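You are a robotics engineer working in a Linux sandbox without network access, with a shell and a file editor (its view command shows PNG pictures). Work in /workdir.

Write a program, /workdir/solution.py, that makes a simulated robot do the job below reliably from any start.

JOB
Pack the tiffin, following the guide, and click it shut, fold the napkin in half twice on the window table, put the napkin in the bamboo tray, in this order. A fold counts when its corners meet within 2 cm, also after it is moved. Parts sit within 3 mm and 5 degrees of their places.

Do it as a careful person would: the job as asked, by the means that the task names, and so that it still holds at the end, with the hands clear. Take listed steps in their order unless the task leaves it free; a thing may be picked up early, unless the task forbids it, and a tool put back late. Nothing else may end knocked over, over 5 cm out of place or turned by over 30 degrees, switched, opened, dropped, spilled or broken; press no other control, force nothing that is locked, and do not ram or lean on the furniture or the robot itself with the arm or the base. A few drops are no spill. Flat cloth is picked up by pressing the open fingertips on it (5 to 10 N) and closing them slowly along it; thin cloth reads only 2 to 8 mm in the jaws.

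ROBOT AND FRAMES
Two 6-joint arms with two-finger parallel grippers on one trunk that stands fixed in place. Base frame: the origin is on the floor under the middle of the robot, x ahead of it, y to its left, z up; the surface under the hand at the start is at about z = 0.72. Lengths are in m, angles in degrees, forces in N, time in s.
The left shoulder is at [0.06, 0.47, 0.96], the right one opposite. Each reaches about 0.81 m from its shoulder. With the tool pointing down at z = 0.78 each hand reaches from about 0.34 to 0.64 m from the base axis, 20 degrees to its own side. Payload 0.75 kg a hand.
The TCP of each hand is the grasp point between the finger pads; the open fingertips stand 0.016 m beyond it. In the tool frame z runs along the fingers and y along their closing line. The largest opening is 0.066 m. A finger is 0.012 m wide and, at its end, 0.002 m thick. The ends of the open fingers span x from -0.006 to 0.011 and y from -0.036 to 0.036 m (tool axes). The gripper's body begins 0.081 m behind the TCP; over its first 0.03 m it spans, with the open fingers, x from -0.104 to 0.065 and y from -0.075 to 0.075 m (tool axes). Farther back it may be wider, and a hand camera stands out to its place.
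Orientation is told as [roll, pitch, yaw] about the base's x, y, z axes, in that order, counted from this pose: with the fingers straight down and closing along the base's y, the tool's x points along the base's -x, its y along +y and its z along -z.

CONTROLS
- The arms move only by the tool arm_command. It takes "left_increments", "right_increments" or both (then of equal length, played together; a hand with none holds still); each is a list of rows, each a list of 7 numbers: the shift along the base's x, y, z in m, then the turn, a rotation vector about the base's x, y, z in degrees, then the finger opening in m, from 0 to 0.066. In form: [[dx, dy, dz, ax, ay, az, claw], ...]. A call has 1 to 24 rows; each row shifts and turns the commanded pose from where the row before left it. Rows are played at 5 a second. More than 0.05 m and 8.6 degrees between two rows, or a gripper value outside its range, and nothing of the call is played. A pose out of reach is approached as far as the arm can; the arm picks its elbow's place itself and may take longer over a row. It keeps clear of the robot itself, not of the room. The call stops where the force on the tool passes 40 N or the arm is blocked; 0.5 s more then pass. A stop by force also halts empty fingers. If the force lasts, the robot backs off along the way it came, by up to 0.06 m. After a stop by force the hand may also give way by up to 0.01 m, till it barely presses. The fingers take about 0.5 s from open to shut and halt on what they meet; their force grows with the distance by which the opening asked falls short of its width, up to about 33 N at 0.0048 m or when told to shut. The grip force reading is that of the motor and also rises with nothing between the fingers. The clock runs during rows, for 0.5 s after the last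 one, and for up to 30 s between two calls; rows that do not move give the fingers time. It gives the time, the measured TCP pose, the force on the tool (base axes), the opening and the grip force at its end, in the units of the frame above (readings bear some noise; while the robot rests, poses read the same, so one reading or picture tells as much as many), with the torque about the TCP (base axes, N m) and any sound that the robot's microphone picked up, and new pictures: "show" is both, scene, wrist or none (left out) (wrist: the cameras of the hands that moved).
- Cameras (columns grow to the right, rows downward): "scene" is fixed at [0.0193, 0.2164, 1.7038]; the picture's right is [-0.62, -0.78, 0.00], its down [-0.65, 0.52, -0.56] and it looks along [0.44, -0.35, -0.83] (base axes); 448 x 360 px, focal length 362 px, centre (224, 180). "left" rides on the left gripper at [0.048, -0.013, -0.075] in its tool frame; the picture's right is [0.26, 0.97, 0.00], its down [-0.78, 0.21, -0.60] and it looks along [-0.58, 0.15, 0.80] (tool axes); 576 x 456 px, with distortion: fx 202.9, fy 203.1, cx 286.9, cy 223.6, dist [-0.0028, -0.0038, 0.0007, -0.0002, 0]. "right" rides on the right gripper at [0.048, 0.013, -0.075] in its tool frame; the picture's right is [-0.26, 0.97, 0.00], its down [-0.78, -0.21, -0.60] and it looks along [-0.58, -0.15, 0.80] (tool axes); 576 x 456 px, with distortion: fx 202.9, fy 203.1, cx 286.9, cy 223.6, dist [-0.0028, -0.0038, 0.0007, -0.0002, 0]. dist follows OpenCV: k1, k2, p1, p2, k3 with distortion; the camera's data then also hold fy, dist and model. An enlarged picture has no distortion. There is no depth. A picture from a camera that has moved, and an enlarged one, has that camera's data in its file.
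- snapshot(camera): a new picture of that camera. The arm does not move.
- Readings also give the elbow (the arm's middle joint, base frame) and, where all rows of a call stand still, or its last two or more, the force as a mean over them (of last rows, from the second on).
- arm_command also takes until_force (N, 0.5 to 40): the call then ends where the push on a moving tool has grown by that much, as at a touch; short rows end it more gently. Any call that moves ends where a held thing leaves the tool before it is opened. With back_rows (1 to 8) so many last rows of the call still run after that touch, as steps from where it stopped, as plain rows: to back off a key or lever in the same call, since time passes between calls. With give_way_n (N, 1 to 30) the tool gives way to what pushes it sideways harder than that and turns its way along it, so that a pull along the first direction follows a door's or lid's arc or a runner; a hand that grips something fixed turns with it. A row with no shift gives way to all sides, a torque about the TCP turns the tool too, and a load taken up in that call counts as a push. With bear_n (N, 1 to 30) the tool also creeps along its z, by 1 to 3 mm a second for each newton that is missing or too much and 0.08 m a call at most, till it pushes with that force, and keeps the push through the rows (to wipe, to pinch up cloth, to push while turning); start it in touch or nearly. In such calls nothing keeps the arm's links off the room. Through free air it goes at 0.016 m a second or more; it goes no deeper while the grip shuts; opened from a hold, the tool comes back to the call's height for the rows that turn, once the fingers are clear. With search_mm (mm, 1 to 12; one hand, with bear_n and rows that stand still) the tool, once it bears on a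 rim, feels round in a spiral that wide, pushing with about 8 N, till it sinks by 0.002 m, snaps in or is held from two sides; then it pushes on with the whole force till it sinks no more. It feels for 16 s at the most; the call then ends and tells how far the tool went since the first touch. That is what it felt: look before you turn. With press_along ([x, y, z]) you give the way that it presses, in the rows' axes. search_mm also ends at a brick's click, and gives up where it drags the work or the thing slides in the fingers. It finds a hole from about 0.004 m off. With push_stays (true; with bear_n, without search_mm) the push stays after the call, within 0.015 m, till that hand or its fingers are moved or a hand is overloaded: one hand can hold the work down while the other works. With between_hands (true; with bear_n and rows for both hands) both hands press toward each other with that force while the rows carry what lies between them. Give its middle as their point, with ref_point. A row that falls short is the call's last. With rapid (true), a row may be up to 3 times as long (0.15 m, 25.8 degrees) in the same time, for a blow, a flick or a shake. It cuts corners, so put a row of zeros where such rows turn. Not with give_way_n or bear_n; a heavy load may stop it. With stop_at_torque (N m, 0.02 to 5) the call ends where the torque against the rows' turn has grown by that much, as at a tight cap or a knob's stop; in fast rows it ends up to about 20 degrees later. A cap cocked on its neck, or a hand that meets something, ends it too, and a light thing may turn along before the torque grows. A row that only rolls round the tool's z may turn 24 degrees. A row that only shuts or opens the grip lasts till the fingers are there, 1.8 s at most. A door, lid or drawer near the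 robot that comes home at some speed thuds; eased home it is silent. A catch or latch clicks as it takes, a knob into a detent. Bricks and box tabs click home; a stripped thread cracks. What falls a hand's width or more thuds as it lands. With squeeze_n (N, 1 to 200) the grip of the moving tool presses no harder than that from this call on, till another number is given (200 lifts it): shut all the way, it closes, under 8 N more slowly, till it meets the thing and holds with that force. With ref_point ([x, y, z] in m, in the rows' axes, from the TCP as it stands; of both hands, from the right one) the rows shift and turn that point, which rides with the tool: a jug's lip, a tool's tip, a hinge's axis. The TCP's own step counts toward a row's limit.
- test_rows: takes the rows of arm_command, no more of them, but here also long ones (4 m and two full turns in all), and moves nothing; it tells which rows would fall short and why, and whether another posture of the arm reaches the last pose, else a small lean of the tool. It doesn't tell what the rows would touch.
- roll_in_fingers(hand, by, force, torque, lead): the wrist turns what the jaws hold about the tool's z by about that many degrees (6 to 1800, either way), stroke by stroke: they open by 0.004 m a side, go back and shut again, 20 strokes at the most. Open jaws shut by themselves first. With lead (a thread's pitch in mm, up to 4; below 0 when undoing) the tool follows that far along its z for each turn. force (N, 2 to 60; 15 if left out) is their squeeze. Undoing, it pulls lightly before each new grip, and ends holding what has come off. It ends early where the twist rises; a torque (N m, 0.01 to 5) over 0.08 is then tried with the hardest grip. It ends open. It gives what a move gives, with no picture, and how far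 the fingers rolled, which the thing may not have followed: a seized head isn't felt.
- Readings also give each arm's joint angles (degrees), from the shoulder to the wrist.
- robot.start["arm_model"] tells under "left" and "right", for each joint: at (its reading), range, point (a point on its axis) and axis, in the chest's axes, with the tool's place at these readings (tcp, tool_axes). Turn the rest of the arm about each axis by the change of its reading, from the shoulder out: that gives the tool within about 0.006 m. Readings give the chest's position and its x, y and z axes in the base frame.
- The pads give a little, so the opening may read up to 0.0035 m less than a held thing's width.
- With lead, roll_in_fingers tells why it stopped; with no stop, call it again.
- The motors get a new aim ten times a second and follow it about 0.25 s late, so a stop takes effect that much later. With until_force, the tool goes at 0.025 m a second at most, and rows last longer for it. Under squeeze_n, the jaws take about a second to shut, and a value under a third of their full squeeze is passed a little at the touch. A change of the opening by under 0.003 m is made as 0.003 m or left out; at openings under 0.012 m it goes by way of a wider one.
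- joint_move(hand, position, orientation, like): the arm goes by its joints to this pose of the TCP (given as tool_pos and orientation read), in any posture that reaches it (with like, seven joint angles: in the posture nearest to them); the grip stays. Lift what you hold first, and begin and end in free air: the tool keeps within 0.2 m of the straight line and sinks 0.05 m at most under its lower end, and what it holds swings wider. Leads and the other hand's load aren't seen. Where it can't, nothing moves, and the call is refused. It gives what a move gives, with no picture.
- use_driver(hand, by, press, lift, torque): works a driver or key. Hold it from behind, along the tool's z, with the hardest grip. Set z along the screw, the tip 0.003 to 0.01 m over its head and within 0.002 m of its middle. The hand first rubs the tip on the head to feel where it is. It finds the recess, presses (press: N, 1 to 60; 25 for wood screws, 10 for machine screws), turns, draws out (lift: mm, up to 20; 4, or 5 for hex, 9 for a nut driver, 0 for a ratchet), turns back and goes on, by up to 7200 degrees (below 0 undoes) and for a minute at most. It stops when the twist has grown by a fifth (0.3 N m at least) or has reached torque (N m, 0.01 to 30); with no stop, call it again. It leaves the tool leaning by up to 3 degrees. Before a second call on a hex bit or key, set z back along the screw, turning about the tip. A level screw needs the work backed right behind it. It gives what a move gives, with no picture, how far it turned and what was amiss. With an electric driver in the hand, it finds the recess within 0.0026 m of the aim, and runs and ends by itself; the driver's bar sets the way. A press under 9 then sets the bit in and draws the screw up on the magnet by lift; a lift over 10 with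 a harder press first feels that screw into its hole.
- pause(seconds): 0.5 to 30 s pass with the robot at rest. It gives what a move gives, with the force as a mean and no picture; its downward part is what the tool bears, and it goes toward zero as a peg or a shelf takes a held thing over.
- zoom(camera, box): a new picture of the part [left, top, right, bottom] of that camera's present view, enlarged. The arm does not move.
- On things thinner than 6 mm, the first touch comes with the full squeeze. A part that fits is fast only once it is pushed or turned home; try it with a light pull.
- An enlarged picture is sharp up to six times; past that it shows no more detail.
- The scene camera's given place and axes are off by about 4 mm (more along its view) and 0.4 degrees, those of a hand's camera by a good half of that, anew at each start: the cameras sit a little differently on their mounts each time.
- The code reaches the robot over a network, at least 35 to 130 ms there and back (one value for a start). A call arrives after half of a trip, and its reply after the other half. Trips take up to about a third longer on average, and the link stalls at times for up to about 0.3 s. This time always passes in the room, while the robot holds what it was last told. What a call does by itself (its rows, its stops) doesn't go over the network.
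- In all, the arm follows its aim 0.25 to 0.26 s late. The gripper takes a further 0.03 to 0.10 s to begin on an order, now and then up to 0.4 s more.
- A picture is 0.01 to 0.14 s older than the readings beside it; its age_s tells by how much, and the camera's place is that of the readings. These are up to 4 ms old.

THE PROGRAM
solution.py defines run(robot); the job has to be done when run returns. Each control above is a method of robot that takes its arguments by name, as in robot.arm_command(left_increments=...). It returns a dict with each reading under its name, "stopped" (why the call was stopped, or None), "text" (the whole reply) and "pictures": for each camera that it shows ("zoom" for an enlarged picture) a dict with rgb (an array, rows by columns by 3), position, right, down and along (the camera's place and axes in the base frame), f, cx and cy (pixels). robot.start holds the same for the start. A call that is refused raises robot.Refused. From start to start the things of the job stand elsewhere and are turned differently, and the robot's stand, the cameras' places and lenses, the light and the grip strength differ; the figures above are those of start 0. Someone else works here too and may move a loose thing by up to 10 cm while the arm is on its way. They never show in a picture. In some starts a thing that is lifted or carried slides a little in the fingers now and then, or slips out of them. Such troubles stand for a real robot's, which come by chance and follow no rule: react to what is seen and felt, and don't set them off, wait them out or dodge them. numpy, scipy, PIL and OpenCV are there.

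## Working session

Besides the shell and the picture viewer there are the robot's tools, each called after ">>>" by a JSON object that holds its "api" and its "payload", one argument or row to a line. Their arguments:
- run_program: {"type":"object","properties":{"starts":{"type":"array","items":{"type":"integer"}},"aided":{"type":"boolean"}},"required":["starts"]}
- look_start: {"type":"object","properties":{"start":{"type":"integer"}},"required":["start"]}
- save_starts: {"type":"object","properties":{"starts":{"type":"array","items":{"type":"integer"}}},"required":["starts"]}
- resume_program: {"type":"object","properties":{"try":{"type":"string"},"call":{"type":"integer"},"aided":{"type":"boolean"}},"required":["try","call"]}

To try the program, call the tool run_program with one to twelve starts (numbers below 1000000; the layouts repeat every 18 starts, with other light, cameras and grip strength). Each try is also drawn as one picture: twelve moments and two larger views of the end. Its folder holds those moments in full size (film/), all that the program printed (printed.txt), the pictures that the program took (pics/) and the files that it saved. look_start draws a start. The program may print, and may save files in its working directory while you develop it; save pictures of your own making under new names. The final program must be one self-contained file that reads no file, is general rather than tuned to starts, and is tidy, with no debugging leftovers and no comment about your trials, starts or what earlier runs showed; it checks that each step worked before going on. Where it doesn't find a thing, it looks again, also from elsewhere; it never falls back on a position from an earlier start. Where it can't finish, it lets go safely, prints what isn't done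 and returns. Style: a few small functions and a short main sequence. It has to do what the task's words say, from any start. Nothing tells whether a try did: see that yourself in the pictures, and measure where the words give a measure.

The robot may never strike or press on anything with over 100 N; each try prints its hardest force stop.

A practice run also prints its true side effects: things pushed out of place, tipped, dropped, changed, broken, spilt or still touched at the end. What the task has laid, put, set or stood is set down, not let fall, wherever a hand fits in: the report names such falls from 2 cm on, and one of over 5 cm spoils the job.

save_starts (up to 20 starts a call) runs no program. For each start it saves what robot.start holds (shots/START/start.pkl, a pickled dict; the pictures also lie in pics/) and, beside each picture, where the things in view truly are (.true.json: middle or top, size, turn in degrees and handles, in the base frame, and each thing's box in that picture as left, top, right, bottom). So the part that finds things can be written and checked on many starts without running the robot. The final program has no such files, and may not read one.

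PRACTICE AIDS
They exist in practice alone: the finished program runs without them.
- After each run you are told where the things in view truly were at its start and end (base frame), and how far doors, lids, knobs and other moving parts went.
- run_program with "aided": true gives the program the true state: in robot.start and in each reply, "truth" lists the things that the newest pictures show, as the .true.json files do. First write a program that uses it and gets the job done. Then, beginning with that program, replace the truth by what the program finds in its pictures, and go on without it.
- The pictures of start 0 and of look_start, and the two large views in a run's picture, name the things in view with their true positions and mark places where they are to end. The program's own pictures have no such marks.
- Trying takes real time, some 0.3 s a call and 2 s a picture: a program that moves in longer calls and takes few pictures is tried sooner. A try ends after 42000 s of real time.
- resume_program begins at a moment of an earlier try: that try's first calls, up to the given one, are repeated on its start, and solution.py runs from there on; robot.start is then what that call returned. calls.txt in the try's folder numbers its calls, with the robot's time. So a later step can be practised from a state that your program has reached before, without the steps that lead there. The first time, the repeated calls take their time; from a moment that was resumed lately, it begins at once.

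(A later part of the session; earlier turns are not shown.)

View /workdir/v/a.png

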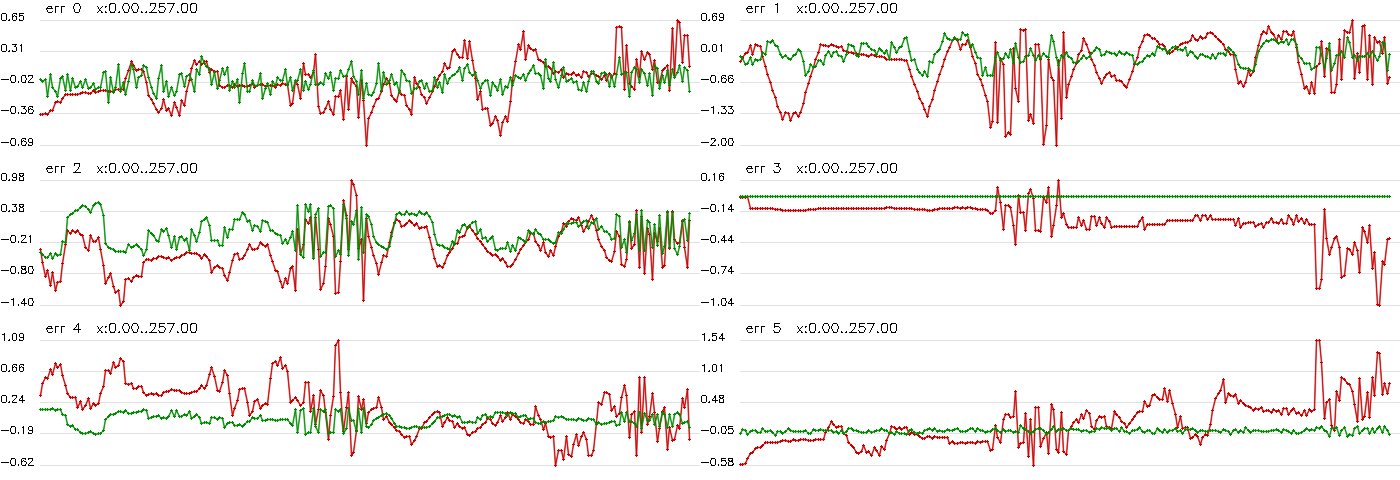

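```bash
cd /workdir; mkdir -p src
cat > src/10_head.py <<'EOF'
"""Pack the tiffin, fold the napkin twice and lay it in the bamboo tray."""
import cv2
import numpy as np
from scipy.ndimage import map_coordinates
from scipy.optimize import least_squares
from scipy.spatial.transform import Rotation

TABLE_Z, BOARD_Z = 0.720, 0.729
BOARD_HALF = np.array([0.165, 0.300])
OPEN = 0.066
TIP = 0.016                                    # fingertips beyond the TCP
UP = np.array([0.0, 0.0, 1.0])
DOWN_POSE = np.diag([-1.0, 1.0, -1.0])


class Trouble(Exception):
    """A step that cannot be finished."""


# ---------------------------------------------------------------- geometry

def turn(vector):
    return Rotation.from_rotvec(vector).as_matrix()


def turn_between(a, b):
    """The rotation vector, in base axes, that takes orientation a to b."""
    return Rotation.from_matrix(b @ a.T).as_rotvec()


def heading(angle):
    return np.array([np.cos(angle), np.sin(angle), 0.0])


def bearing(vector):
    return np.arctan2(vector[1], vector[0])


def wrap(angle, period=2 * np.pi):
    return (angle + period / 2) % period - period / 2


def unit(v):
    return v / np.linalg.norm(v, axis=-1, keepdims=True)


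def at(point, z):
    return np.array([point[0], point[1], z])


def gap(a, b):
    """The distance between two points on the plan."""
    return float(np.hypot(a[0] - b[0], a[1] - b[1]))


def hand_pose(yaw, lean=0.0, toward=0.0):
    """Fingers down, turned by yaw; their tips then swung by lean toward a bearing."""
    return turn(lean * np.cross(heading(toward), UP)) @ turn(yaw * UP) @ DOWN_POSE

EOF
cat > src/20_arm.py <<'EOF'

# ---------------------------------------------------------------- arms

class Arm:
    """One arm. Poses are true ones: the readings corrected by the calibrated joint offsets."""
    JOINTS = [0, 1, 3, 4, 5, 6]
    FRICTION = np.radians([0.27, 0.60, 0.42, 0.12, 0.18, 0.22])   # command lead that starts a joint

    def __init__(self, robot, side):
        self.robot, self.side = robot, side
        model, chest = robot.start["arm_model"][side], np.array(robot.start["chest position"])
        self.zero = np.radians(model["at"])[self.JOINTS]
        self.limits = np.radians(model["range"])[self.JOINTS]
        self.points = np.array(model["point"])[self.JOINTS] + chest
        self.axes = unit(np.array(model["axis"])[self.JOINTS])
        self.tcp = np.array(model["tcp"]) + chest
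        self.tool = Rotation.from_matrix(np.transpose(model["tool_axes"])).as_matrix()
        self.shoulder = self.points[1]
        self.offsets, self.mount, self.lead = np.zeros(6), np.zeros(6), np.zeros(6)
        self.opening = OPEN
        self.read(robot.start)

    def forward(self, q):
        """Tool position, orientation and Jacobian at joint angles q."""
        rot, shift, axes, points = np.eye(3), np.zeros(3), [], []
        for axis, point, step in zip(self.axes, self.points, turn(self.axes * (q - self.zero)[:, None])):
            axes.append(rot @ axis)
            points.append(rot @ point + shift)
            shift, rot = rot @ (point - step @ point) + shift, rot @ step
        pos = rot @ self.tcp + shift
        return pos, rot @ self.tool, np.hstack([np.cross(axes, pos - points), axes]).T

    def inverse(self, pos, rot, q):
        for _ in range(30):
            p, r, jac = self.forward(q)
            error = np.r_[pos - p, turn_between(r, rot)]
            if np.abs(error).max() < 2e-5:
                return q
            step = np.linalg.solve(jac.T @ jac + 1e-5 * np.eye(6), jac.T @ error)
            q = q + step / max(1.0, np.abs(step).max() / 0.4)
        return None

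    def read(self, reply):
        self.reply = reply
        rot = Rotation.from_euler("xyz", reply[f"{self.side}_orientation"], degrees=True).as_matrix()
        q = np.radians(reply[f"{self.side}_joint angles"])[self.JOINTS]
        pos, model_rot, jac = self.forward(q)
        error = np.r_[reply[f"{self.side}_tool_pos"] - pos, turn_between(model_rot, rot @ DOWN_POSE)]
        weight = np.array([1, 1, 1, 0.1, 0.1, 0.1])
        self.q = q + np.linalg.lstsq(np.vstack([jac * weight[:, None], 0.1 * np.eye(6)]),
                                     np.r_[error * weight, np.zeros(6)], rcond=None)[0]
        self.width = reply[f"{self.side}_width"]
        self.force = np.array(reply[f"{self.side}_ft_force"])

    @property
    def pos(self):
        return self.forward(self.q + self.offsets)[0]

    @property
    def rot(self):
        return self.forward(self.q + self.offsets)[1]

    def trace(self, poses, q=None):
        """Joint readings along a list of poses, or None if the arm cannot follow them."""
        path = [(self.q if q is None else q) + self.offsets]
        for pos, rot in poses:
            path.append(self.inverse(pos, rot, path[-1]))
            if path[-1] is None or (np.abs(path[-1] - self.limits.T) < 0.03).any():
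                return None
        return np.array(path[1:]) - self.offsets

    def line(self, pos, rot=None, step=0.03):
        """Poses on the straight way from here to a pose."""
        p, r = self.pos, self.rot
        spin = np.zeros(3) if rot is None else turn_between(r, rot)
        count = int(max(np.linalg.norm(pos - p) / step, np.linalg.norm(spin) / np.radians(6.5))) + 1
        return [(p + (pos - p) * k, turn(spin * k) @ r) for k in np.arange(1, count + 1) / count]

    def rows(self, path):
        """Increments along a joint path, each joint led by its friction; and the last aim."""
        last, rows = self.q, []
        pos, rot, _ = self.forward(last + self.lead)
        for q in path:
            self.lead = np.clip(self.lead + 8 * (q - last), -self.FRICTION, self.FRICTION)
            p, r, _ = self.forward(q + self.lead)
            rows.append([*(p - pos), *np.degrees(turn_between(rot, r)), self.opening])
            last, pos, rot = q, p, r
        return rows, last + self.lead

    def send(self, rows, **options):
        for first in range(0, len(rows), 24):
            self.read(self.robot.arm_command(**{f"{self.side}_increments": rows[first:first + 24]}, **options))
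            if self.reply["stopped"]:
                break
        return self.reply

    def follow(self, poses, **options):
        path = self.trace(poses)
        if path is None:
            raise Trouble(f"the {self.side} arm cannot reach {np.round(poses[-1][0], 3)}")
        rows, aim = self.rows(path)
        self.send(rows, **options)
        self.lead = np.clip(aim - self.q, -1.3 * self.FRICTION, 1.3 * self.FRICTION)
        return self.reply

    def move(self, pos, rot=None, step=0.03, within=None, **options):
        """Go straight to a pose; with `within`, correct until the TCP is that near."""
        rot = self.rot if rot is None else rot
        self.follow(self.line(pos, rot, step), **options)
        for _ in range(6 if within else 0):
            if self.reply["stopped"] or np.linalg.norm(self.pos - pos) < within:
                break
            self.follow([(pos, rot)])
        return self.reply

    def grip(self, opening, rows=1, **options):
        """Take the fingers to an opening in so many rows."""
        start, self.opening = min(self.width, OPEN), opening
        return self.send([[0] * 6 + [w] for w in np.linspace(start, opening, rows + 1)[1:]], **options)

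EOF
cat > build.sh <<'EOF'
#!/bin/bash
# usage: build.sh [tail]   (default: src/90_main.py)
cd /workdir; cat src/[1-8]*.py > lib.py; cat lib.py ${1:-src/90_main.py} > solution.py; python3 -m py_compile solution.py
EOF
chmod +x build.sh
cat > t_collect.py <<'EOF'

import pickle
def run(robot):
    R,L=Arm(robot,'right'),Arm(robot,'left'); log=[]; T={}
    def note(r):
        for o in r.get('truth',[]):
            T[(o['name'],)+tuple(o.get('centre',o.get('top')))]=o
    note(robot.start)
    def shot(arm,tag,cam=None,box=None):
        r=robot.snapshot(camera=cam or arm.side) if box is None else robot.zoom(camera=cam or arm.side,box=box)
        note(r); log.append(dict(tag=tag,side=arm.side,q=arm.q.copy(),width=arm.width,pic=list(r['pictures'].values())[0],truth=r.get('truth')))
    def find(n): return [o for k,o in T.items() if k[0]==n]
    b=np.array(find('blue board')[0]['centre']); d=np.radians
    def go(arm,p,rot,within=None):
        t=arm.reply['t']; arm.move(np.array(p),rot,within=within)
        print(np.round((arm.pos-p)*1e3,1),np.degrees(turn_between(rot,arm.rot)).round(1),round(arm.reply['t']-t,1),end=' | ')
    for dx,dy,z,yaw,lean in [(0.02,0.17,0.98,0,-15),(0.02,-0.12,0.98,0,-15),(-0.03,-0.12,0.92,-70,0),(-0.03,-0.02,0.92,-100,0),(-0.05,0.05,0.92,80,0),(0.02,0.2,0.9,20,0)]:
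        go(R,at(b+[dx,dy,0],z),hand_pose(d(yaw),d(lean),d(yaw))); shot(R,'survey')
    shot(R,'tips',box=[170,110,430,290]); R.grip(0.02); shot(R,'tips',box=[170,110,430,290]); shot(R,'narrow'); R.grip(OPEN)
    for n in ['laddoo sweet','roti roll','red tiffin tin','green tiffin tin','tiffin lid','yellow rice tin']:
        o=find(n)[0]; c=np.array(o['centre']); far=gap(c,R.shoulder); lean=np.arcsin(max(0,(far-0.53)/0.2).__float__() if far<0.68 else .75)
        rot=hand_pose(0,lean,bearing(c-R.shoulder))
        if 'roti' in n: rot=hand_pose(wrap(d(o['yaw']+90),np.pi))
        go(R,c-rot[:,2]*0.12,rot); shot(R,'hover '+n)
        go(R,at(c,o['foot_top_z'][1])-rot[:,2]*(0.035 if n[:4]!='ladd' else 0.06),rot,within=0.001); shot(R,'close '+n)
        go(R,c-rot[:,2]*0.12,rot)
    go(R,[0.3,-0.5,1.05],hand_pose(0))
    n=np.array(find('napkin')[0]['centre'])
    for p,yaw,lean in [([0.36,0.05,0.95],-90,15),([0.40,0.1,0.98],-40,0),(at(n+[-0.03,0.03,0],1.0),0,-15),([0.3,0.2,0.95],-100,0)]:
        try: go(L,p,hand_pose(d(yaw),d(lean),d(yaw))); shot(L,'left')
        except Trouble as e: print(e)
    shot(L,'tips',box=[146,110,406,290])
    go(L,[0.25,0.45,1.05],hand_pose(0)); shot(L,'scene',cam='scene')
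    pickle.dump((robot.start,log,list(T.values())),open('log.pkl','wb'))
EOF
./build.sh t_collect.py
```

```text
(no output)
```

>>> {"api": "run_program", "payload": {
  "starts": [2],
  "aided": true
}}

```text
start 2: the program ran to its end; ended at 83 s after 81 calls; force stops 0; side effects: none; picture: runs/007_start2/film.png
truly, at the start (base frame, m): yellow rice tin middle [0.575, -0.418, 0.752], turned -91.0 degrees; roti roll middle [0.344, -0.376, 0.739], turned 93.0 degrees; roti roll middle [0.358, -0.438, 0.739], turned -47.0 degrees; roti roll middle [0.461, -0.429, 0.739], turned -76.0 degrees; laddoo sweet middle [0.642, -0.199, 0.747], turned -9.0 degrees; laddoo sweet middle [0.549, -0.282, 0.747], turned -91.0 degrees; laddoo sweet middle [0.647, -0.094, 0.736], turned -139.0 degrees; laddoo sweet middle [0.645, -0.27, 0.747], turned 7.0 degrees; red tiffin tin middle [0.377, -0.55, 0.752], turned -91.0 degrees; green tiffin tin middle [0.458, -0.678, 0.755], turned -91.0 degrees; tiffin lid middle [0.561, -0.568, 0.744], turned -91.0 degrees; napkin middle [0.445, 0.134, 0.72], its own corners [[0.276, 0.224, 0.721], [0.351, -0.025, 0.721], [0.604, 0.047, 0.721], [0.529, 0.296, 0.722]], 100% lying open; tray top [0.417, -0.241, 0.733], turned -91.0 degrees; blue board middle [0.479, -0.441, 0.724], turned -91.0 degrees; bamboo tray middle [0.417, -0.241, 0.739], turned -91.0 degrees
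truly, at the end (base frame, m): yellow rice tin middle [0.575, -0.418, 0.752], turned -91.0 degrees; roti roll middle [0.344, -0.376, 0.739], turned 93.0 degrees; roti roll middle [0.358, -0.438, 0.739], turned -47.0 degrees; roti roll middle [0.461, -0.429, 0.739], turned -76.0 degrees; laddoo sweet middle [0.642, -0.199, 0.747], turned -9.0 degrees; laddoo sweet middle [0.549, -0.282, 0.747], turned -91.0 degrees; laddoo sweet middle [0.647, -0.094, 0.736], turned -139.0 degrees; laddoo sweet middle [0.645, -0.27, 0.747], turned 7.0 degrees; red tiffin tin middle [0.377, -0.55, 0.752], turned -91.0 degrees; green tiffin tin middle [0.458, -0.678, 0.755], turned -91.0 degrees; tiffin lid middle [0.561, -0.568, 0.744], turned -91.0 degrees; napkin middle [0.445, 0.134, 0.72], its own corners [[0.276, 0.224, 0.721], [0.351, -0.025, 0.721], [0.604, 0.047, 0.721], [0.529, 0.296, 0.722]], 100% lying open; tray top [0.417, -0.241, 0.733], turned -91.0 degrees; blue board middle [0.479, -0.441, 0.724], turned -91.0 degrees; bamboo tray middle [0.417, -0.241, 0.739], turned -91.0 degrees
[-0.6 -1.7 -6.5] [-0.5  0.2 -0.1] 2.2 | [-0.7 -1.2  2.5] [ 0.7  0.4 -0.2] 2.7 | [ 1.1  0.8 -0.3] [-1.2  1.   0.4] 2.9 | [0.8 4.2 0.4] [-0.9  0.6  0. ] 1.7 | [-2.9 -0.8  2.4] [-0.2  2.9 -0.1] 6.8 | [ 1.9  1.1 -5.2] [-0.9  0.4  0.5] 2.7 | [-0.7  0.6 -8.2] [-1.   0.9 -0. ] 2.0 | [-0.  -1.  -1.3] [-0.2  0.  -0. ] 5.9 | [-1.1 -0.5 -2.3] [-0.2  0.3  0.1] 1.1 | [ 0.   1.1 13.1] [ 0.4 -0.5  0.1] 2.6 | [ 0.2 -0.8 -0.6] [-0.  -0.2 -0.2] 6.0 | [-0.9  0.2 -1.1] [0.1 0.1 0.2] 1.2 | [-4.3  0.1 -3. ] [0.4 0.3 0.2] 2.0 | [-0.6 -0.5 -0.6] [-0.   0.3  0.1] 1.8 | [ 0.7 -0.6 -0.7] [-0.   0.1 -0.1] 1.3 | [ 2.8 -2.3 -2.9] [ 0.1 -0.1 -0.1] 1.8 | [-0.4 -0.7  0. ] [ 0.1  0.  -0.1] 4.1 | [ 2.9  0.4 -0. ] [-0.2  0.   0.3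] 1.1 | [0.5 2.3 1.6] [-0.5 -0.7  0.7] 1.6 | [-0.4 -0.3 -0.4] [-0.  -0.   0.2] 2.0 | [ 2.8  0.8 -5.4] [-0.1  0.4  0.1] 1.3 | [5.3 1.9 9.7] [-0.5 -1.3  0.2] 1.7 | [-0.5 -0.   0.2] [-0.1  0.  -0.3] 3.6 | [-1.4 -1.1 -7.2] [-0.1  0.6 -0.1] 1.3 | [ 5.1  0.4 11.7] [ 0.1 -0.7  0. ] 3.0 | [ 0.3  2.3 -3.4] [1.  2.3 0.1] 70.2 | [4.  2.9 4.3] [ 0.5 -0.9 -0.1] 2.2 | [2.7 0.8 4.5] [ 1.  -1.1  0.1] 2.2 | [-1.3 -2.2  5.1] [0.2 1.6 0.1] 4.0 | [ 1.4 -1.4  6.1] [ 0.6 -0.7 -0.6] 3.9 |
```

```bash
cd /workdir; sed -i 's/^        print(np.round((arm.pos-p).*/        pass/' t_collect.py; ./build.sh t_collect.py
```

```text
(no output)
```

>>> {"api": "run_program", "payload": {
  "starts": [14,27,22,35,26],
  "aided": true
}}

```text
start 14: the program ran to its end; ended at 89 s after 86 calls; force stops 0; side effects: none; picture: runs/008_start14/film.png
truly, at the start (base frame, m): yellow rice tin middle [0.58, -0.415, 0.752], turned -90.0 degrees; roti roll middle [0.344, -0.415, 0.739], turned 0.0 degrees; roti roll middle [0.401, -0.389, 0.739], turned -39.0 degrees; roti roll middle [0.464, -0.415, 0.739], turned 0.0 degrees; laddoo sweet middle [0.551, -0.205, 0.747], turned -90.0 degrees; laddoo sweet middle [0.551, -0.28, 0.747], turned -90.0 degrees; laddoo sweet middle [0.622, -0.187, 0.747], turned -172.0 degrees; laddoo sweet middle [0.607, -0.252, 0.747], turned 122.0 degrees; red tiffin tin middle [0.385, -0.552, 0.752], turned -90.0 degrees; green tiffin tin middle [0.47, -0.678, 0.755], turned -90.0 degrees; tiffin lid middle [0.57, -0.565, 0.744], turned -90.0 degrees; napkin middle [0.516, 0.141, 0.72], its own corners [[0.357, 0.246, 0.721], [0.407, -0.009, 0.721], [0.666, 0.039, 0.721], [0.615, 0.294, 0.722]], 100% lying open; tray top [0.417, -0.242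, 0.733], turned -90.0 degrees; blue board middle [0.485, -0.44, 0.724], turned -90.0 degrees; bamboo tray middle [0.417, -0.242, 0.739], turned -90.0 degrees
truly, at the end (base frame, m): yellow rice tin middle [0.58, -0.415, 0.752], turned -90.0 degrees; roti roll middle [0.344, -0.415, 0.739], turned 0.0 degrees; roti roll middle [0.401, -0.389, 0.739], turned -39.0 degrees; roti roll middle [0.464, -0.415, 0.739], turned 0.0 degrees; laddoo sweet middle [0.551, -0.205, 0.747], turned -90.0 degrees; laddoo sweet middle [0.551, -0.28, 0.747], turned -90.0 degrees; laddoo sweet middle [0.622, -0.187, 0.747], turned -172.0 degrees; red tiffin tin middle [0.385, -0.552, 0.752], turned -90.0 degrees; green tiffin tin middle [0.443, -0.664, 0.755], turned -90.0 degrees; tiffin lid middle [0.57, -0.565, 0.744], turned -90.0 degrees; napkin middle [0.516, 0.141, 0.72], its own corners [[0.357, 0.246, 0.721], [0.407, -0.009, 0.721], [0.666, 0.039, 0.721], [0.615, 0.294, 0.722]], 100% lying open; tray top [0.417, -0.242, 0.733], turned -90.0 degrees; blue board middle [0.485, -0.44, 0.724], turned -90.0 degrees; bamboo tray middle [0.417, -0.242, 0.739], turned -90.0 degrees
the left arm cannot reach [0.486 0.171 1.   ]

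start 27: the program ran to its end; ended at 93 s after 87 calls; force stops 0; side effects: none; picture: runs/008_start27/film.png
truly, at the start (base frame, m): yellow rice tin middle [0.588, -0.419, 0.752], turned 166.0 degrees; roti roll middle [0.339, -0.383, 0.739], turned 4.0 degrees; roti roll middle [0.419, -0.394, 0.739], turned -11.0 degrees; roti roll middle [0.465, -0.408, 0.739], turned 0.0 degrees; laddoo sweet middle [0.704, -0.141, 0.736], turned 84.0 degrees; laddoo sweet middle [0.553, -0.274, 0.747], turned -90.0 degrees; laddoo sweet middle [0.622, -0.199, 0.747], turned -90.0 degrees; laddoo sweet middle [0.64, -0.269, 0.747], turned -55.0 degrees; red tiffin tin middle [0.385, -0.545, 0.752], turned -90.0 degrees; green tiffin tin middle [0.469, -0.671, 0.755], turned -90.0 degrees; tiffin lid middle [0.57, -0.559, 0.744], turned -90.0 degrees; napkin middle [0.445, 0.154, 0.72], its own corners [[0.348, 0.318, 0.721], [0.282, 0.067, 0.721], [0.536, -0.003, 0.721], [0.601, 0.248, 0.722]], 100% lying open; tray top [0.419, -0.235, 0.733], turned -90.0 degrees; bamboo tray middle [0.419, -0.235, 0.739], turned -90.0 degrees; blue board middle [0.486, -0.433, 0.724], turned -90.0 degrees
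truly, at the end (base frame, m): yellow rice tin middle [0.588, -0.419, 0.752], turned 166.0 degrees; roti roll middle [0.339, -0.383, 0.739], turned 4.0 degrees; roti roll middle [0.419, -0.394, 0.739], turned -11.0 degrees; roti roll middle [0.465, -0.408, 0.739], turned 0.0 degrees; laddoo sweet middle [0.704, -0.141, 0.736], turned 84.0 degrees; laddoo sweet middle [0.553, -0.274, 0.747], turned -90.0 degrees; laddoo sweet middle [0.622, -0.199, 0.747], turned -90.0 degrees; laddoo sweet middle [0.64, -0.269, 0.747], turned -55.0 degrees; red tiffin tin middle [0.385, -0.545, 0.752], turned -90.0 degrees; green tiffin tin middle [0.469, -0.671, 0.755], turned -90.0 degrees; tiffin lid middle [0.57, -0.559, 0.744], turned -90.0 degrees; napkin middle [0.445, 0.154, 0.72], its own corners [[0.348, 0.318, 0.721], [0.282, 0.067, 0.721], [0.536, -0.003, 0.721], [0.601, 0.248, 0.722]], 100% lying open; tray top [0.419, -0.235, 0.733], turned -90.0 degrees; blue board middle [0.486, -0.433, 0.724], turned -90.0 degrees; bamboo tray middle [0.419, -0.235, 0.739], turned -90.0 degrees

start 22: the program ran to its end; ended at 82 s after 85 calls; force stops 0; side effects: none; picture: runs/008_start22/film.png
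truly, at the start (base frame, m): yellow rice tin middle [0.528, -0.429, 0.752], turned -90.0 degrees; roti roll middle [0.309, -0.409, 0.739], turned 97.0 degrees; roti roll middle [0.431, -0.532, 0.739], turned -172.0 degrees; roti roll middle [0.412, -0.43, 0.739], turned 0.0 degrees; laddoo sweet middle [0.498, -0.219, 0.747], turned -90.0 degrees; laddoo sweet middle [0.498, -0.294, 0.747], turned -90.0 degrees; laddoo sweet middle [0.593, -0.217, 0.747], turned 163.0 degrees; laddoo sweet middle [0.593, -0.297, 0.747], turned -177.0 degrees; red tiffin tin middle [0.333, -0.567, 0.752], turned -90.0 degrees; green tiffin tin middle [0.419, -0.693, 0.755], turned -90.0 degrees; tiffin lid middle [0.518, -0.579, 0.744], turned -90.0 degrees; napkin middle [0.361, 0.124, 0.72], its own corners [[0.215, 0.247, 0.721], [0.236, -0.013, 0.721], [0.498, 0.005, 0.721], [0.477, 0.264, 0.722]], 100% lying open; window table top [0.605, -0.45, 0.72], turned -90.0 degrees; tray top [0.364, -0.257, 0.733], turned -90.0 degrees; bamboo tray middle [0.364, -0.257, 0.739], turned -90.0 degrees; blue board middle [0.433, -0.455, 0.724], turned -90.0 degrees
truly, at the end (base frame, m): yellow rice tin middle [0.528, -0.429, 0.752], turned -90.0 degrees; roti roll middle [0.309, -0.409, 0.739], turned 97.0 degrees; roti roll middle [0.431, -0.532, 0.739], turned -172.0 degrees; roti roll middle [0.412, -0.43, 0.739], turned 0.0 degrees; laddoo sweet middle [0.498, -0.219, 0.747], turned -90.0 degrees; laddoo sweet middle [0.498, -0.294, 0.747], turned -90.0 degrees; laddoo sweet middle [0.593, -0.297, 0.747], turned -177.0 degrees; red tiffin tin middle [0.333, -0.567, 0.752], turned -90.0 degrees; green tiffin tin middle [0.419, -0.693, 0.755], turned -90.0 degrees; tiffin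 lid middle [0.518, -0.579, 0.744], turned -90.0 degrees; napkin middle [0.361, 0.124, 0.72], its own corners [[0.215, 0.247, 0.721], [0.236, -0.013, 0.721], [0.498, 0.005, 0.721], [0.477, 0.264, 0.722]], 100% lying open; window table top [0.605, -0.45, 0.72], turned -90.0 degrees; tray top [0.364, -0.257, 0.733], turned -90.0 degrees; blue board middle [0.433, -0.455, 0.724], turned -90.0 degrees; bamboo tray middle [0.364, -0.257, 0.739], turned -90.0 degrees

start 35: the program crashed; ended at 9 s after 8 calls; force stops 0; side effects: none; picture: runs/008_start35/film.png
truly, at the start (base frame, m): yellow rice tin middle [0.53, -0.465, 0.752], turned -90.0 degrees; roti roll middle [0.294, -0.465, 0.739], turned 0.0 degrees; roti roll middle [0.354, -0.465, 0.739], turned 0.0 degrees; roti roll middle [0.414, -0.465, 0.739], turned 0.0 degrees; laddoo sweet middle [0.501, -0.255, 0.747], turned -90.0 degrees; laddoo sweet middle [0.497, -0.363, 0.747], turned 170.0 degrees; laddoo sweet middle [0.578, -0.21, 0.747], turned 98.0 degrees; laddoo sweet middle [0.572, -0.277, 0.747], turned 101.0 degrees; red tiffin tin middle [0.335, -0.602, 0.752], turned -90.0 degrees; green tiffin tin middle [0.42, -0.728, 0.755], turned -90.0 degrees; tiffin lid middle [0.52, -0.615, 0.744], turned -90.0 degrees; napkin middle [0.355, 0.082, 0.72], its own corners [[0.226, 0.223, 0.721], [0.214, -0.037, 0.721], [0.477, -0.052, 0.721], [0.488, 0.207, 0.722]], 100% lying open; tray top [0.367, -0.292, 0.733], turned -90.0 degrees; bamboo tray middle [0.367, -0.292, 0.739], turned -90.0 degrees; blue board middle [0.435, -0.49, 0.724], turned -90.0 degrees
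truly, at the end (base frame, m): yellow rice tin middle [0.53, -0.465, 0.752], turned -90.0 degrees; roti roll middle [0.294, -0.465, 0.739], turned 0.0 degrees; roti roll middle [0.354, -0.465, 0.739], turned 0.0 degrees; roti roll middle [0.414, -0.465, 0.739], turned 0.0 degrees; laddoo sweet middle [0.501, -0.255, 0.747], turned -90.0 degrees; laddoo sweet middle [0.497, -0.363, 0.747], turned 170.0 degrees; laddoo sweet middle [0.578, -0.21, 0.747], turned 98.0 degrees; red tiffin tin middle [0.335, -0.602, 0.752], turned -90.0 degrees; green tiffin tin middle [0.42, -0.728, 0.755], turned -90.0 degrees; tiffin lid middle [0.52, -0.615, 0.744], turned -90.0 degrees; napkin middle [0.355, 0.082, 0.72], its own corners [[0.226, 0.223, 0.721], [0.214, -0.037, 0.721], [0.477, -0.052, 0.721], [0.488, 0.207, 0.722]], 100% lying open; tray top [0.367, -0.292, 0.733], turned -90.0 degrees; blue board middle [0.435, -0.49, 0.724], turned -90.0 degrees; bamboo tray middle [0.367, -0.292, 0.739], turned -90.0 degrees; tiffin guide middle [0.738, -0.356, 0.853], turned -94.0 degrees
Traceback (most recent call last):
  File "solution.py", line 197, in run
    go(R,at(b+[dx,dy,0],z),hand_pose(d(yaw),d(lean),d(yaw))); shot(R,'survey')
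    ~~^^^^^^^^^^^^^^^^^^^^^^^^^^^^^^^^^^^^^^^^^^^^^^^^^^^^^^
  File "solution.py", line 194, in go
    t=arm.reply['t']; arm.move(np.array(p),rot,within=within)
                      ~~~~~~~~^^^^^^^^^^^^^^^^^^^^^^^^^^^^^^^
  File "solution.py", line 168, in move
    self.follow(self.line(pos, rot, step), **options)
    ~~~~~~~~~~~^^^^^^^^^^^^^^^^^^^^^^^^^^^^^^^^^^^^^^
  File "solution.py", line 159, in follow
    raise Trouble(f"the {self.side} arm cannot reach {np.round(poses[-1][0], 3)}")
<run_path>.Trouble: the right arm cannot reach [ 0.385 -0.44   0.92 ]

start 26: the program crashed; ended at 10 s after 8 calls; force stops 0; side effects: none; picture: runs/008_start26/film.png
truly, at the start (base frame, m): yellow rice tin middle [0.53, -0.465, 0.752], turned -90.0 degrees; roti roll middle [0.286, -0.484, 0.739], turned 3.0 degrees; roti roll middle [0.354, -0.465, 0.739], turned 0.0 degrees; roti roll middle [0.414, -0.465, 0.739], turned 0.0 degrees; laddoo sweet middle [0.456, -0.22, 0.747], turned -20.0 degrees; laddoo sweet middle [0.501, -0.33, 0.747], turned -90.0 degrees; laddoo sweet middle [0.566, -0.212, 0.747], turned 37.0 degrees; laddoo sweet middle [0.534, -0.274, 0.747], turned 173.0 degrees; red tiffin tin middle [0.335, -0.602, 0.752], turned -90.0 degrees; green tiffin tin middle [0.42, -0.728, 0.755], turned -90.0 degrees; tiffin lid middle [0.52, -0.615, 0.744], turned -90.0 degrees; napkin middle [0.398, 0.098, 0.72], its own corners [[0.26, 0.229, 0.721], [0.266, -0.031, 0.721], [0.529, -0.029, 0.721], [0.523, 0.231, 0.722]], 100% lying open; tray top [0.314, -0.304, 0.733], turned -88.0 degrees; bamboo tray middle [0.314, -0.304, 0.739], turned -88.0 degrees; blue board middle [0.435, -0.49, 0.724], turned -90.0 degrees
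truly, at the end (base frame, m): yellow rice tin middle [0.53, -0.465, 0.752], turned -90.0 degrees; roti roll middle [0.286, -0.484, 0.739], turned 3.0 degrees; roti roll middle [0.354, -0.465, 0.739], turned 0.0 degrees; roti roll middle [0.414, -0.465, 0.739], turned 0.0 degrees; laddoo sweet middle [0.456, -0.22, 0.747], turned -20.0 degrees; laddoo sweet middle [0.501, -0.33, 0.747], turned -90.0 degrees; red tiffin tin middle [0.335, -0.602, 0.752], turned -90.0 degrees; green tiffin tin middle [0.42, -0.728, 0.755], turned -90.0 degrees; tiffin lid middle [0.52, -0.615, 0.744], turned -90.0 degrees; napkin middle [0.398, 0.098, 0.72], its own corners [[0.26, 0.229, 0.721], [0.266, -0.031, 0.721], [0.529, -0.029, 0.721], [0.523, 0.231, 0.722]], 100% lying open; tray top [0.314, -0.304, 0.733], turned -88.0 degrees; blue board middle [0.435, -0.49, 0.724], turned -90.0 degrees; bamboo tray middle [0.314, -0.304, 0.739], turned -88.0 degrees; tiffin guide middle [0.75, -0.443, 0.853], turned -85.0 degrees
Traceback (most recent call last):
  File "solution.py", line 197, in run
    go(R,at(b+[dx,dy,0],z),hand_pose(d(yaw),d(lean),d(yaw))); shot(R,'survey')
    ~~^^^^^^^^^^^^^^^^^^^^^^^^^^^^^^^^^^^^^^^^^^^^^^^^^^^^^^
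  File "solution.py", line 194, in go
    t=arm.reply['t']; arm.move(np.array(p),rot,within=within)
                      ~~~~~~~~^^^^^^^^^^^^^^^^^^^^^^^^^^^^^^^
  File "solution.py", line 168, in move
    self.follow(self.line(pos, rot, step), **options)
    ~~~~~~~~~~~^^^^^^^^^^^^^^^^^^^^^^^^^^^^^^^^^^^^^^
  File "solution.py", line 159, in follow
    raise Trouble(f"the {self.side} arm cannot reach {np.round(poses[-1][0], 3)}")
<run_path>.Trouble: the right arm cannot reach [ 0.385 -0.44   0.92 ]
```

```bash
cd /workdir; mkdir -p data; cp runs/007_start2/log.pkl data/c2.pkl; for s in 14 27 22; do cp runs/008_start$s/log.pkl data/c$s.pkl; done
python3 -c "
from dev import *
st,log,T=pickle.load(open('data/c14.pkl','rb'))
print([l['tag'] for l in log])
st2,log2,T=pickle.load(open('data/c27.pkl','rb'))
mont([log[i]['pic']['rgb'] for i in (6,7,9,10,12,14,16,18,19)]+[log2[i]['pic']['rgb'] for i in (9,10,21)],cols=4,w=390)"
```

```text
['survey', 'survey', 'survey', 'survey', 'survey', 'survey', 'tips', 'tips', 'narrow', 'hover laddoo sweet', 'close laddoo sweet', 'hover roti roll', 'close roti roll', 'hover red tiffin tin', 'close red tiffin tin', 'hover green tiffin tin', 'close green tiffin tin', 'hover tiffin lid', 'close tiffin lid', 'hover yellow rice tin', 'close yellow rice tin', 'left', 'left', 'left', 'tips', 'scene']
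```

View /workdir/v/a.png

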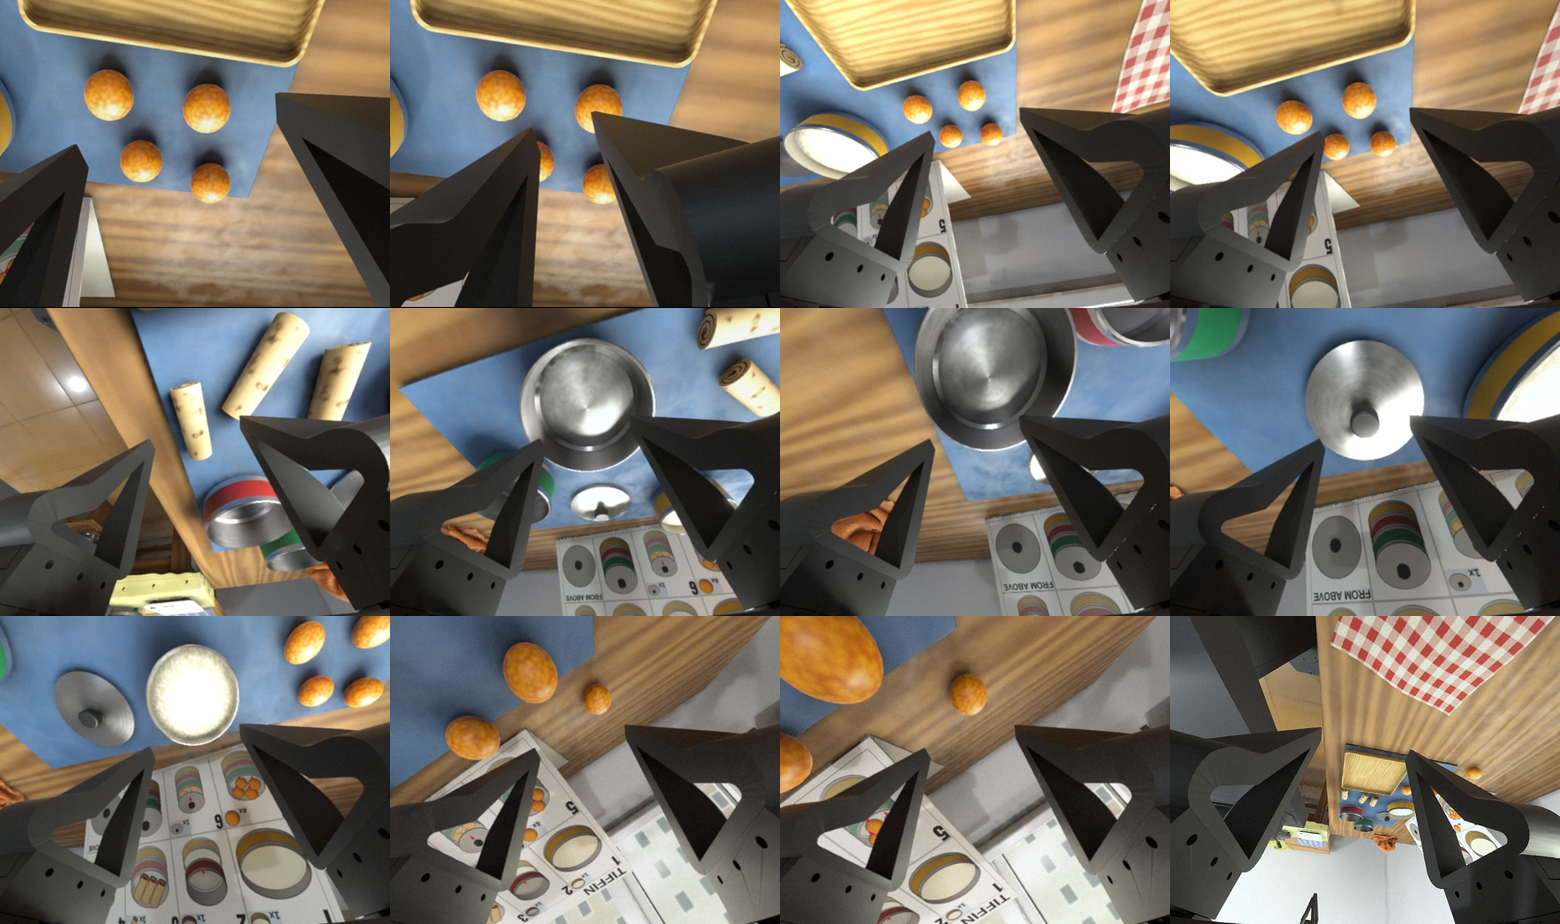

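```bash
cd /workdir; python3 -c "
from dev import *
st,log,T=pickle.load(open('data/c22.pkl','rb'))
ims=[]
for i in (6,7,5,8):
    p=log[i]['pic']; im=np.uint8(255*(p['rgb']/255.)**0.5); im=cv2.resize(im,None,fx=1.3,fy=1.3,interpolation=cv2.INTER_CUBIC)
    for x in range(0,576,50): cv2.line(im,(int(x*1.3),0),(int(x*1.3),8),(255,0,0)); cv2.putText(im,str(x),(int(x*1.3),20),0,.4,(255,0,0))
    for y in range(0,456,50): cv2.line(im,(0,int(y*1.3)),(8,int(y*1.3)),(255,0,0)); cv2.putText(im,str(y),(10,int(y*1.3)+4),0,.4,(255,0,0))
    ims.append(im); print(im.shape,log[i]['width'],p['f'],p['cx'],p['cy'])
mont(ims,cols=2,w=749)"
```

```text
(590, 749, 3) 0.066 447.2 258.5 279.9
(590, 749, 3) 0.02 447.2 258.5 279.9
(593, 749, 3) 0.066 202.9 286.9 223.6
(593, 749, 3) 0.02 202.9 286.9 223.6
```

View /workdir/v/a.png

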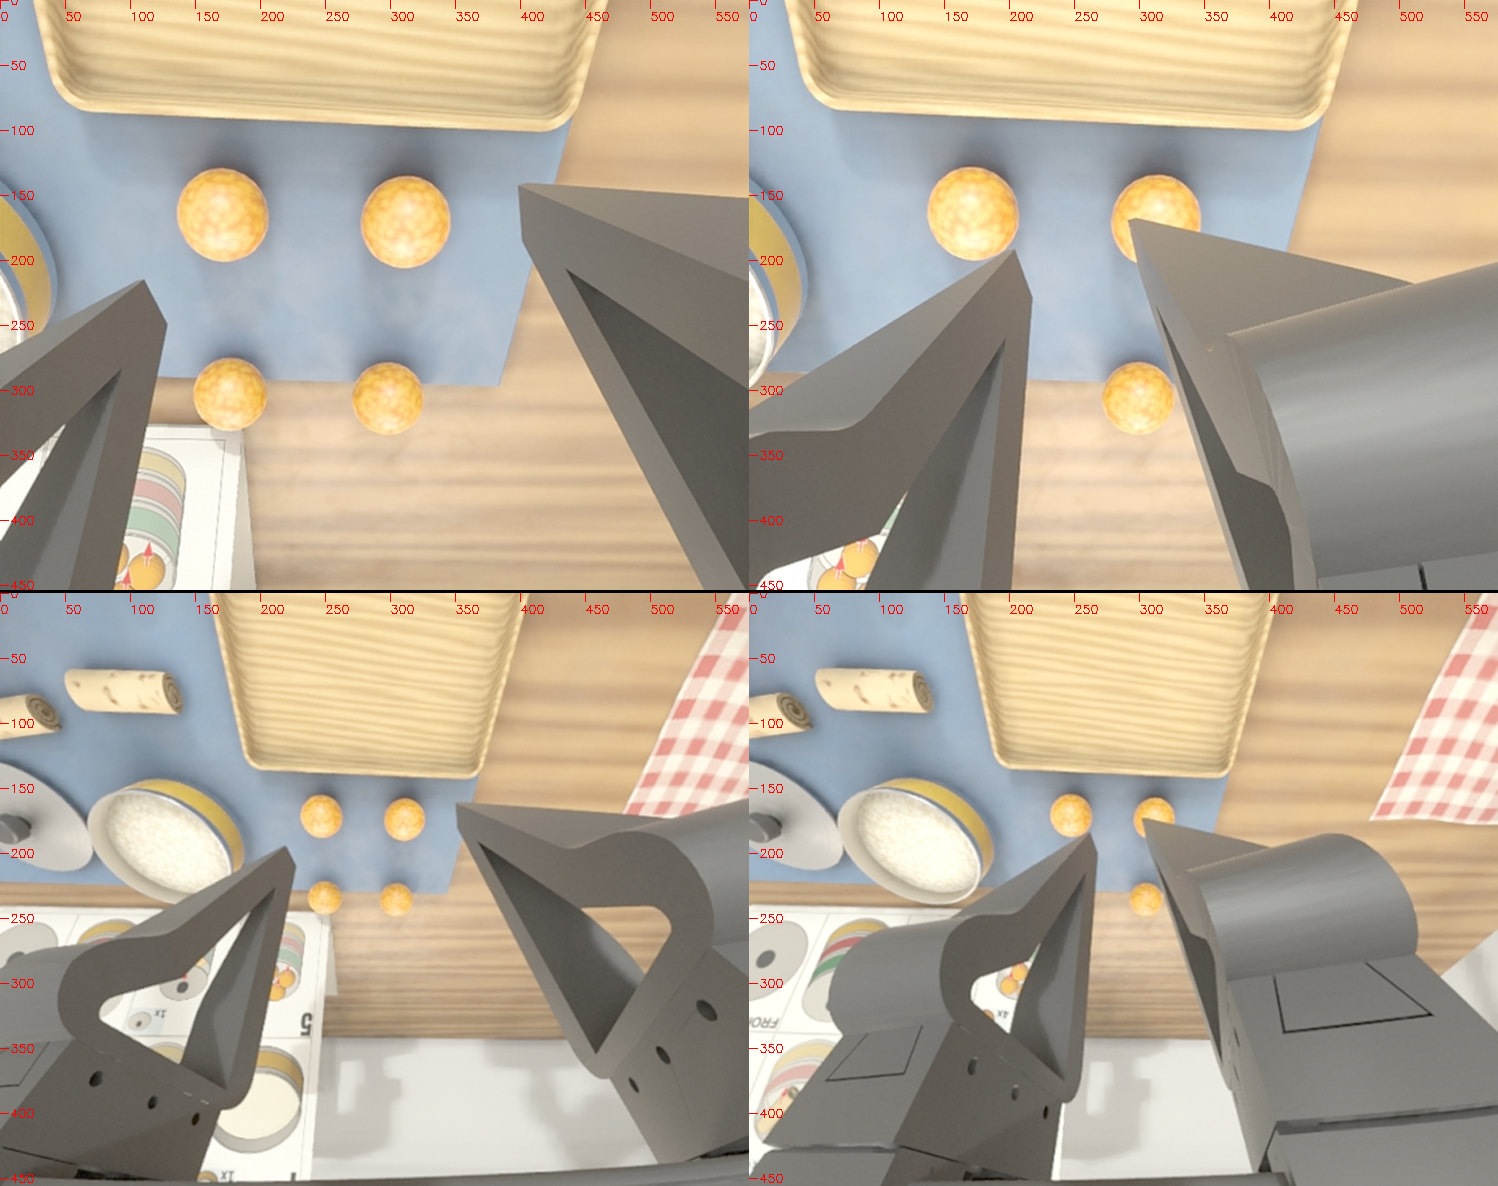

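```bash
cd /workdir; ./build.sh t_collect.py; cat > an5.py <<'EOF'
from lib import *; import dev, pickle
np.set_printoptions(suppress=True,precision=1)
st,log,T=pickle.load(open('data/c22.pkl','rb'))
class Rb: start=st
A=Arm(Rb,'right')
def tri(obs):
    def f(x):
        o=[]
        for i,s,uv in obs:
            l=log[i]; p,R,_=A.forward(l['q']); X=p+R@np.array([x[0],s*(l['width']/2+x[1]),x[2]])
            o+=list(dev.proj(l['pic'],X)[0]-uv)
        return o
    r=least_squares(f,[0,0,0.0],x_scale=.001); return r.x*1e3,r.fun
print('A',tri([(6,-1,(110,215)),(6,1,(398,142)),(7,-1,(204,191)),(7,1,(292,168))]))
print('B',tri([(6,-1,(128,249)),(6,1,(402,185)),(7,-1,(218,228))]))
print('H',tri([(6,-1,(93,283)),(6,1,(435,206)),(7,-1,(197,258)),(7,1,(311,233))]))
print('hole far base',tri([(5,-1,(173,381)),(5,1,(458,354)),(8,-1,(242,374))]))
print('screw1',tri([(5,-1,(150,404)),(5,1,(487,378)),(8,-1,(228,399))]))
print('screw3',tri([(5,-1,(73,373)),(5,1,(543,320)),(8,-1,(171,364))]))
print('kink',tri([(5,-1,(108,264)),(5,1,(438,198)),(8,-1,(204,248)),(8,1,(332,218))]))
print('bulge',tri([(5,-1,(44,314)),(5,1,(547,252)),(8,-1,(147,300))]))
print('bulge outer',tri([(8,-1,(60,318)),(8,1,(513,250))]))
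print('bulge outer top',tri([(8,-1,(120,257)),(8,1,(440,186))]))
EOF
python3 an5.py
```

```text
A (array([ 8.7, -0.5, 15.3]), array([ 0.2, -1.5,  3.3, -1. ,  2.7, -0.4, -0.3,  1.6]))
B (array([-0.5, -0.8, 14.2]), array([-0.2, -0.2,  2. , -0.9,  2.7,  0.1]))
H (array([ 3.1,  0.9, -2.8]), array([-0.5, -1.2,  2.3, -1.7,  3.6,  0.7,  0.2,  1. ]))
hole far base (array([-14.7,   5.7, -55. ]), array([-0.3, -0. ,  2.5, -1.7,  4. ,  0.7]))
screw1 (array([-10. ,   6.2, -61.2]), array([-0.3,  0.3,  2.8, -1.6,  4.4,  0.1]))
screw3 (array([ 13. ,   6.3, -61.3]), array([-0.5,  0.2,  3.6, -1.4,  6.6, -0.5]))
kink (array([ 21.7,   3.8, -41.6]), array([ 8.9, -0.3,  9.9, -3.5, -1. , -1.4, -6.1,  3. ]))
bulge (array([ 23.4,   6. , -56.8]), array([  0.9,   9. ,   1.4, -12.6,   7.5,   6.6]))
bulge outer (array([ 23.9,  24.6, -57.2]), array([ 0.6,  3.7, -0.4, -2.6]))
bulge outer top (array([ 23.2,  26. , -40.3]), array([-0.3, -1.2,  0.2,  0.9]))
```

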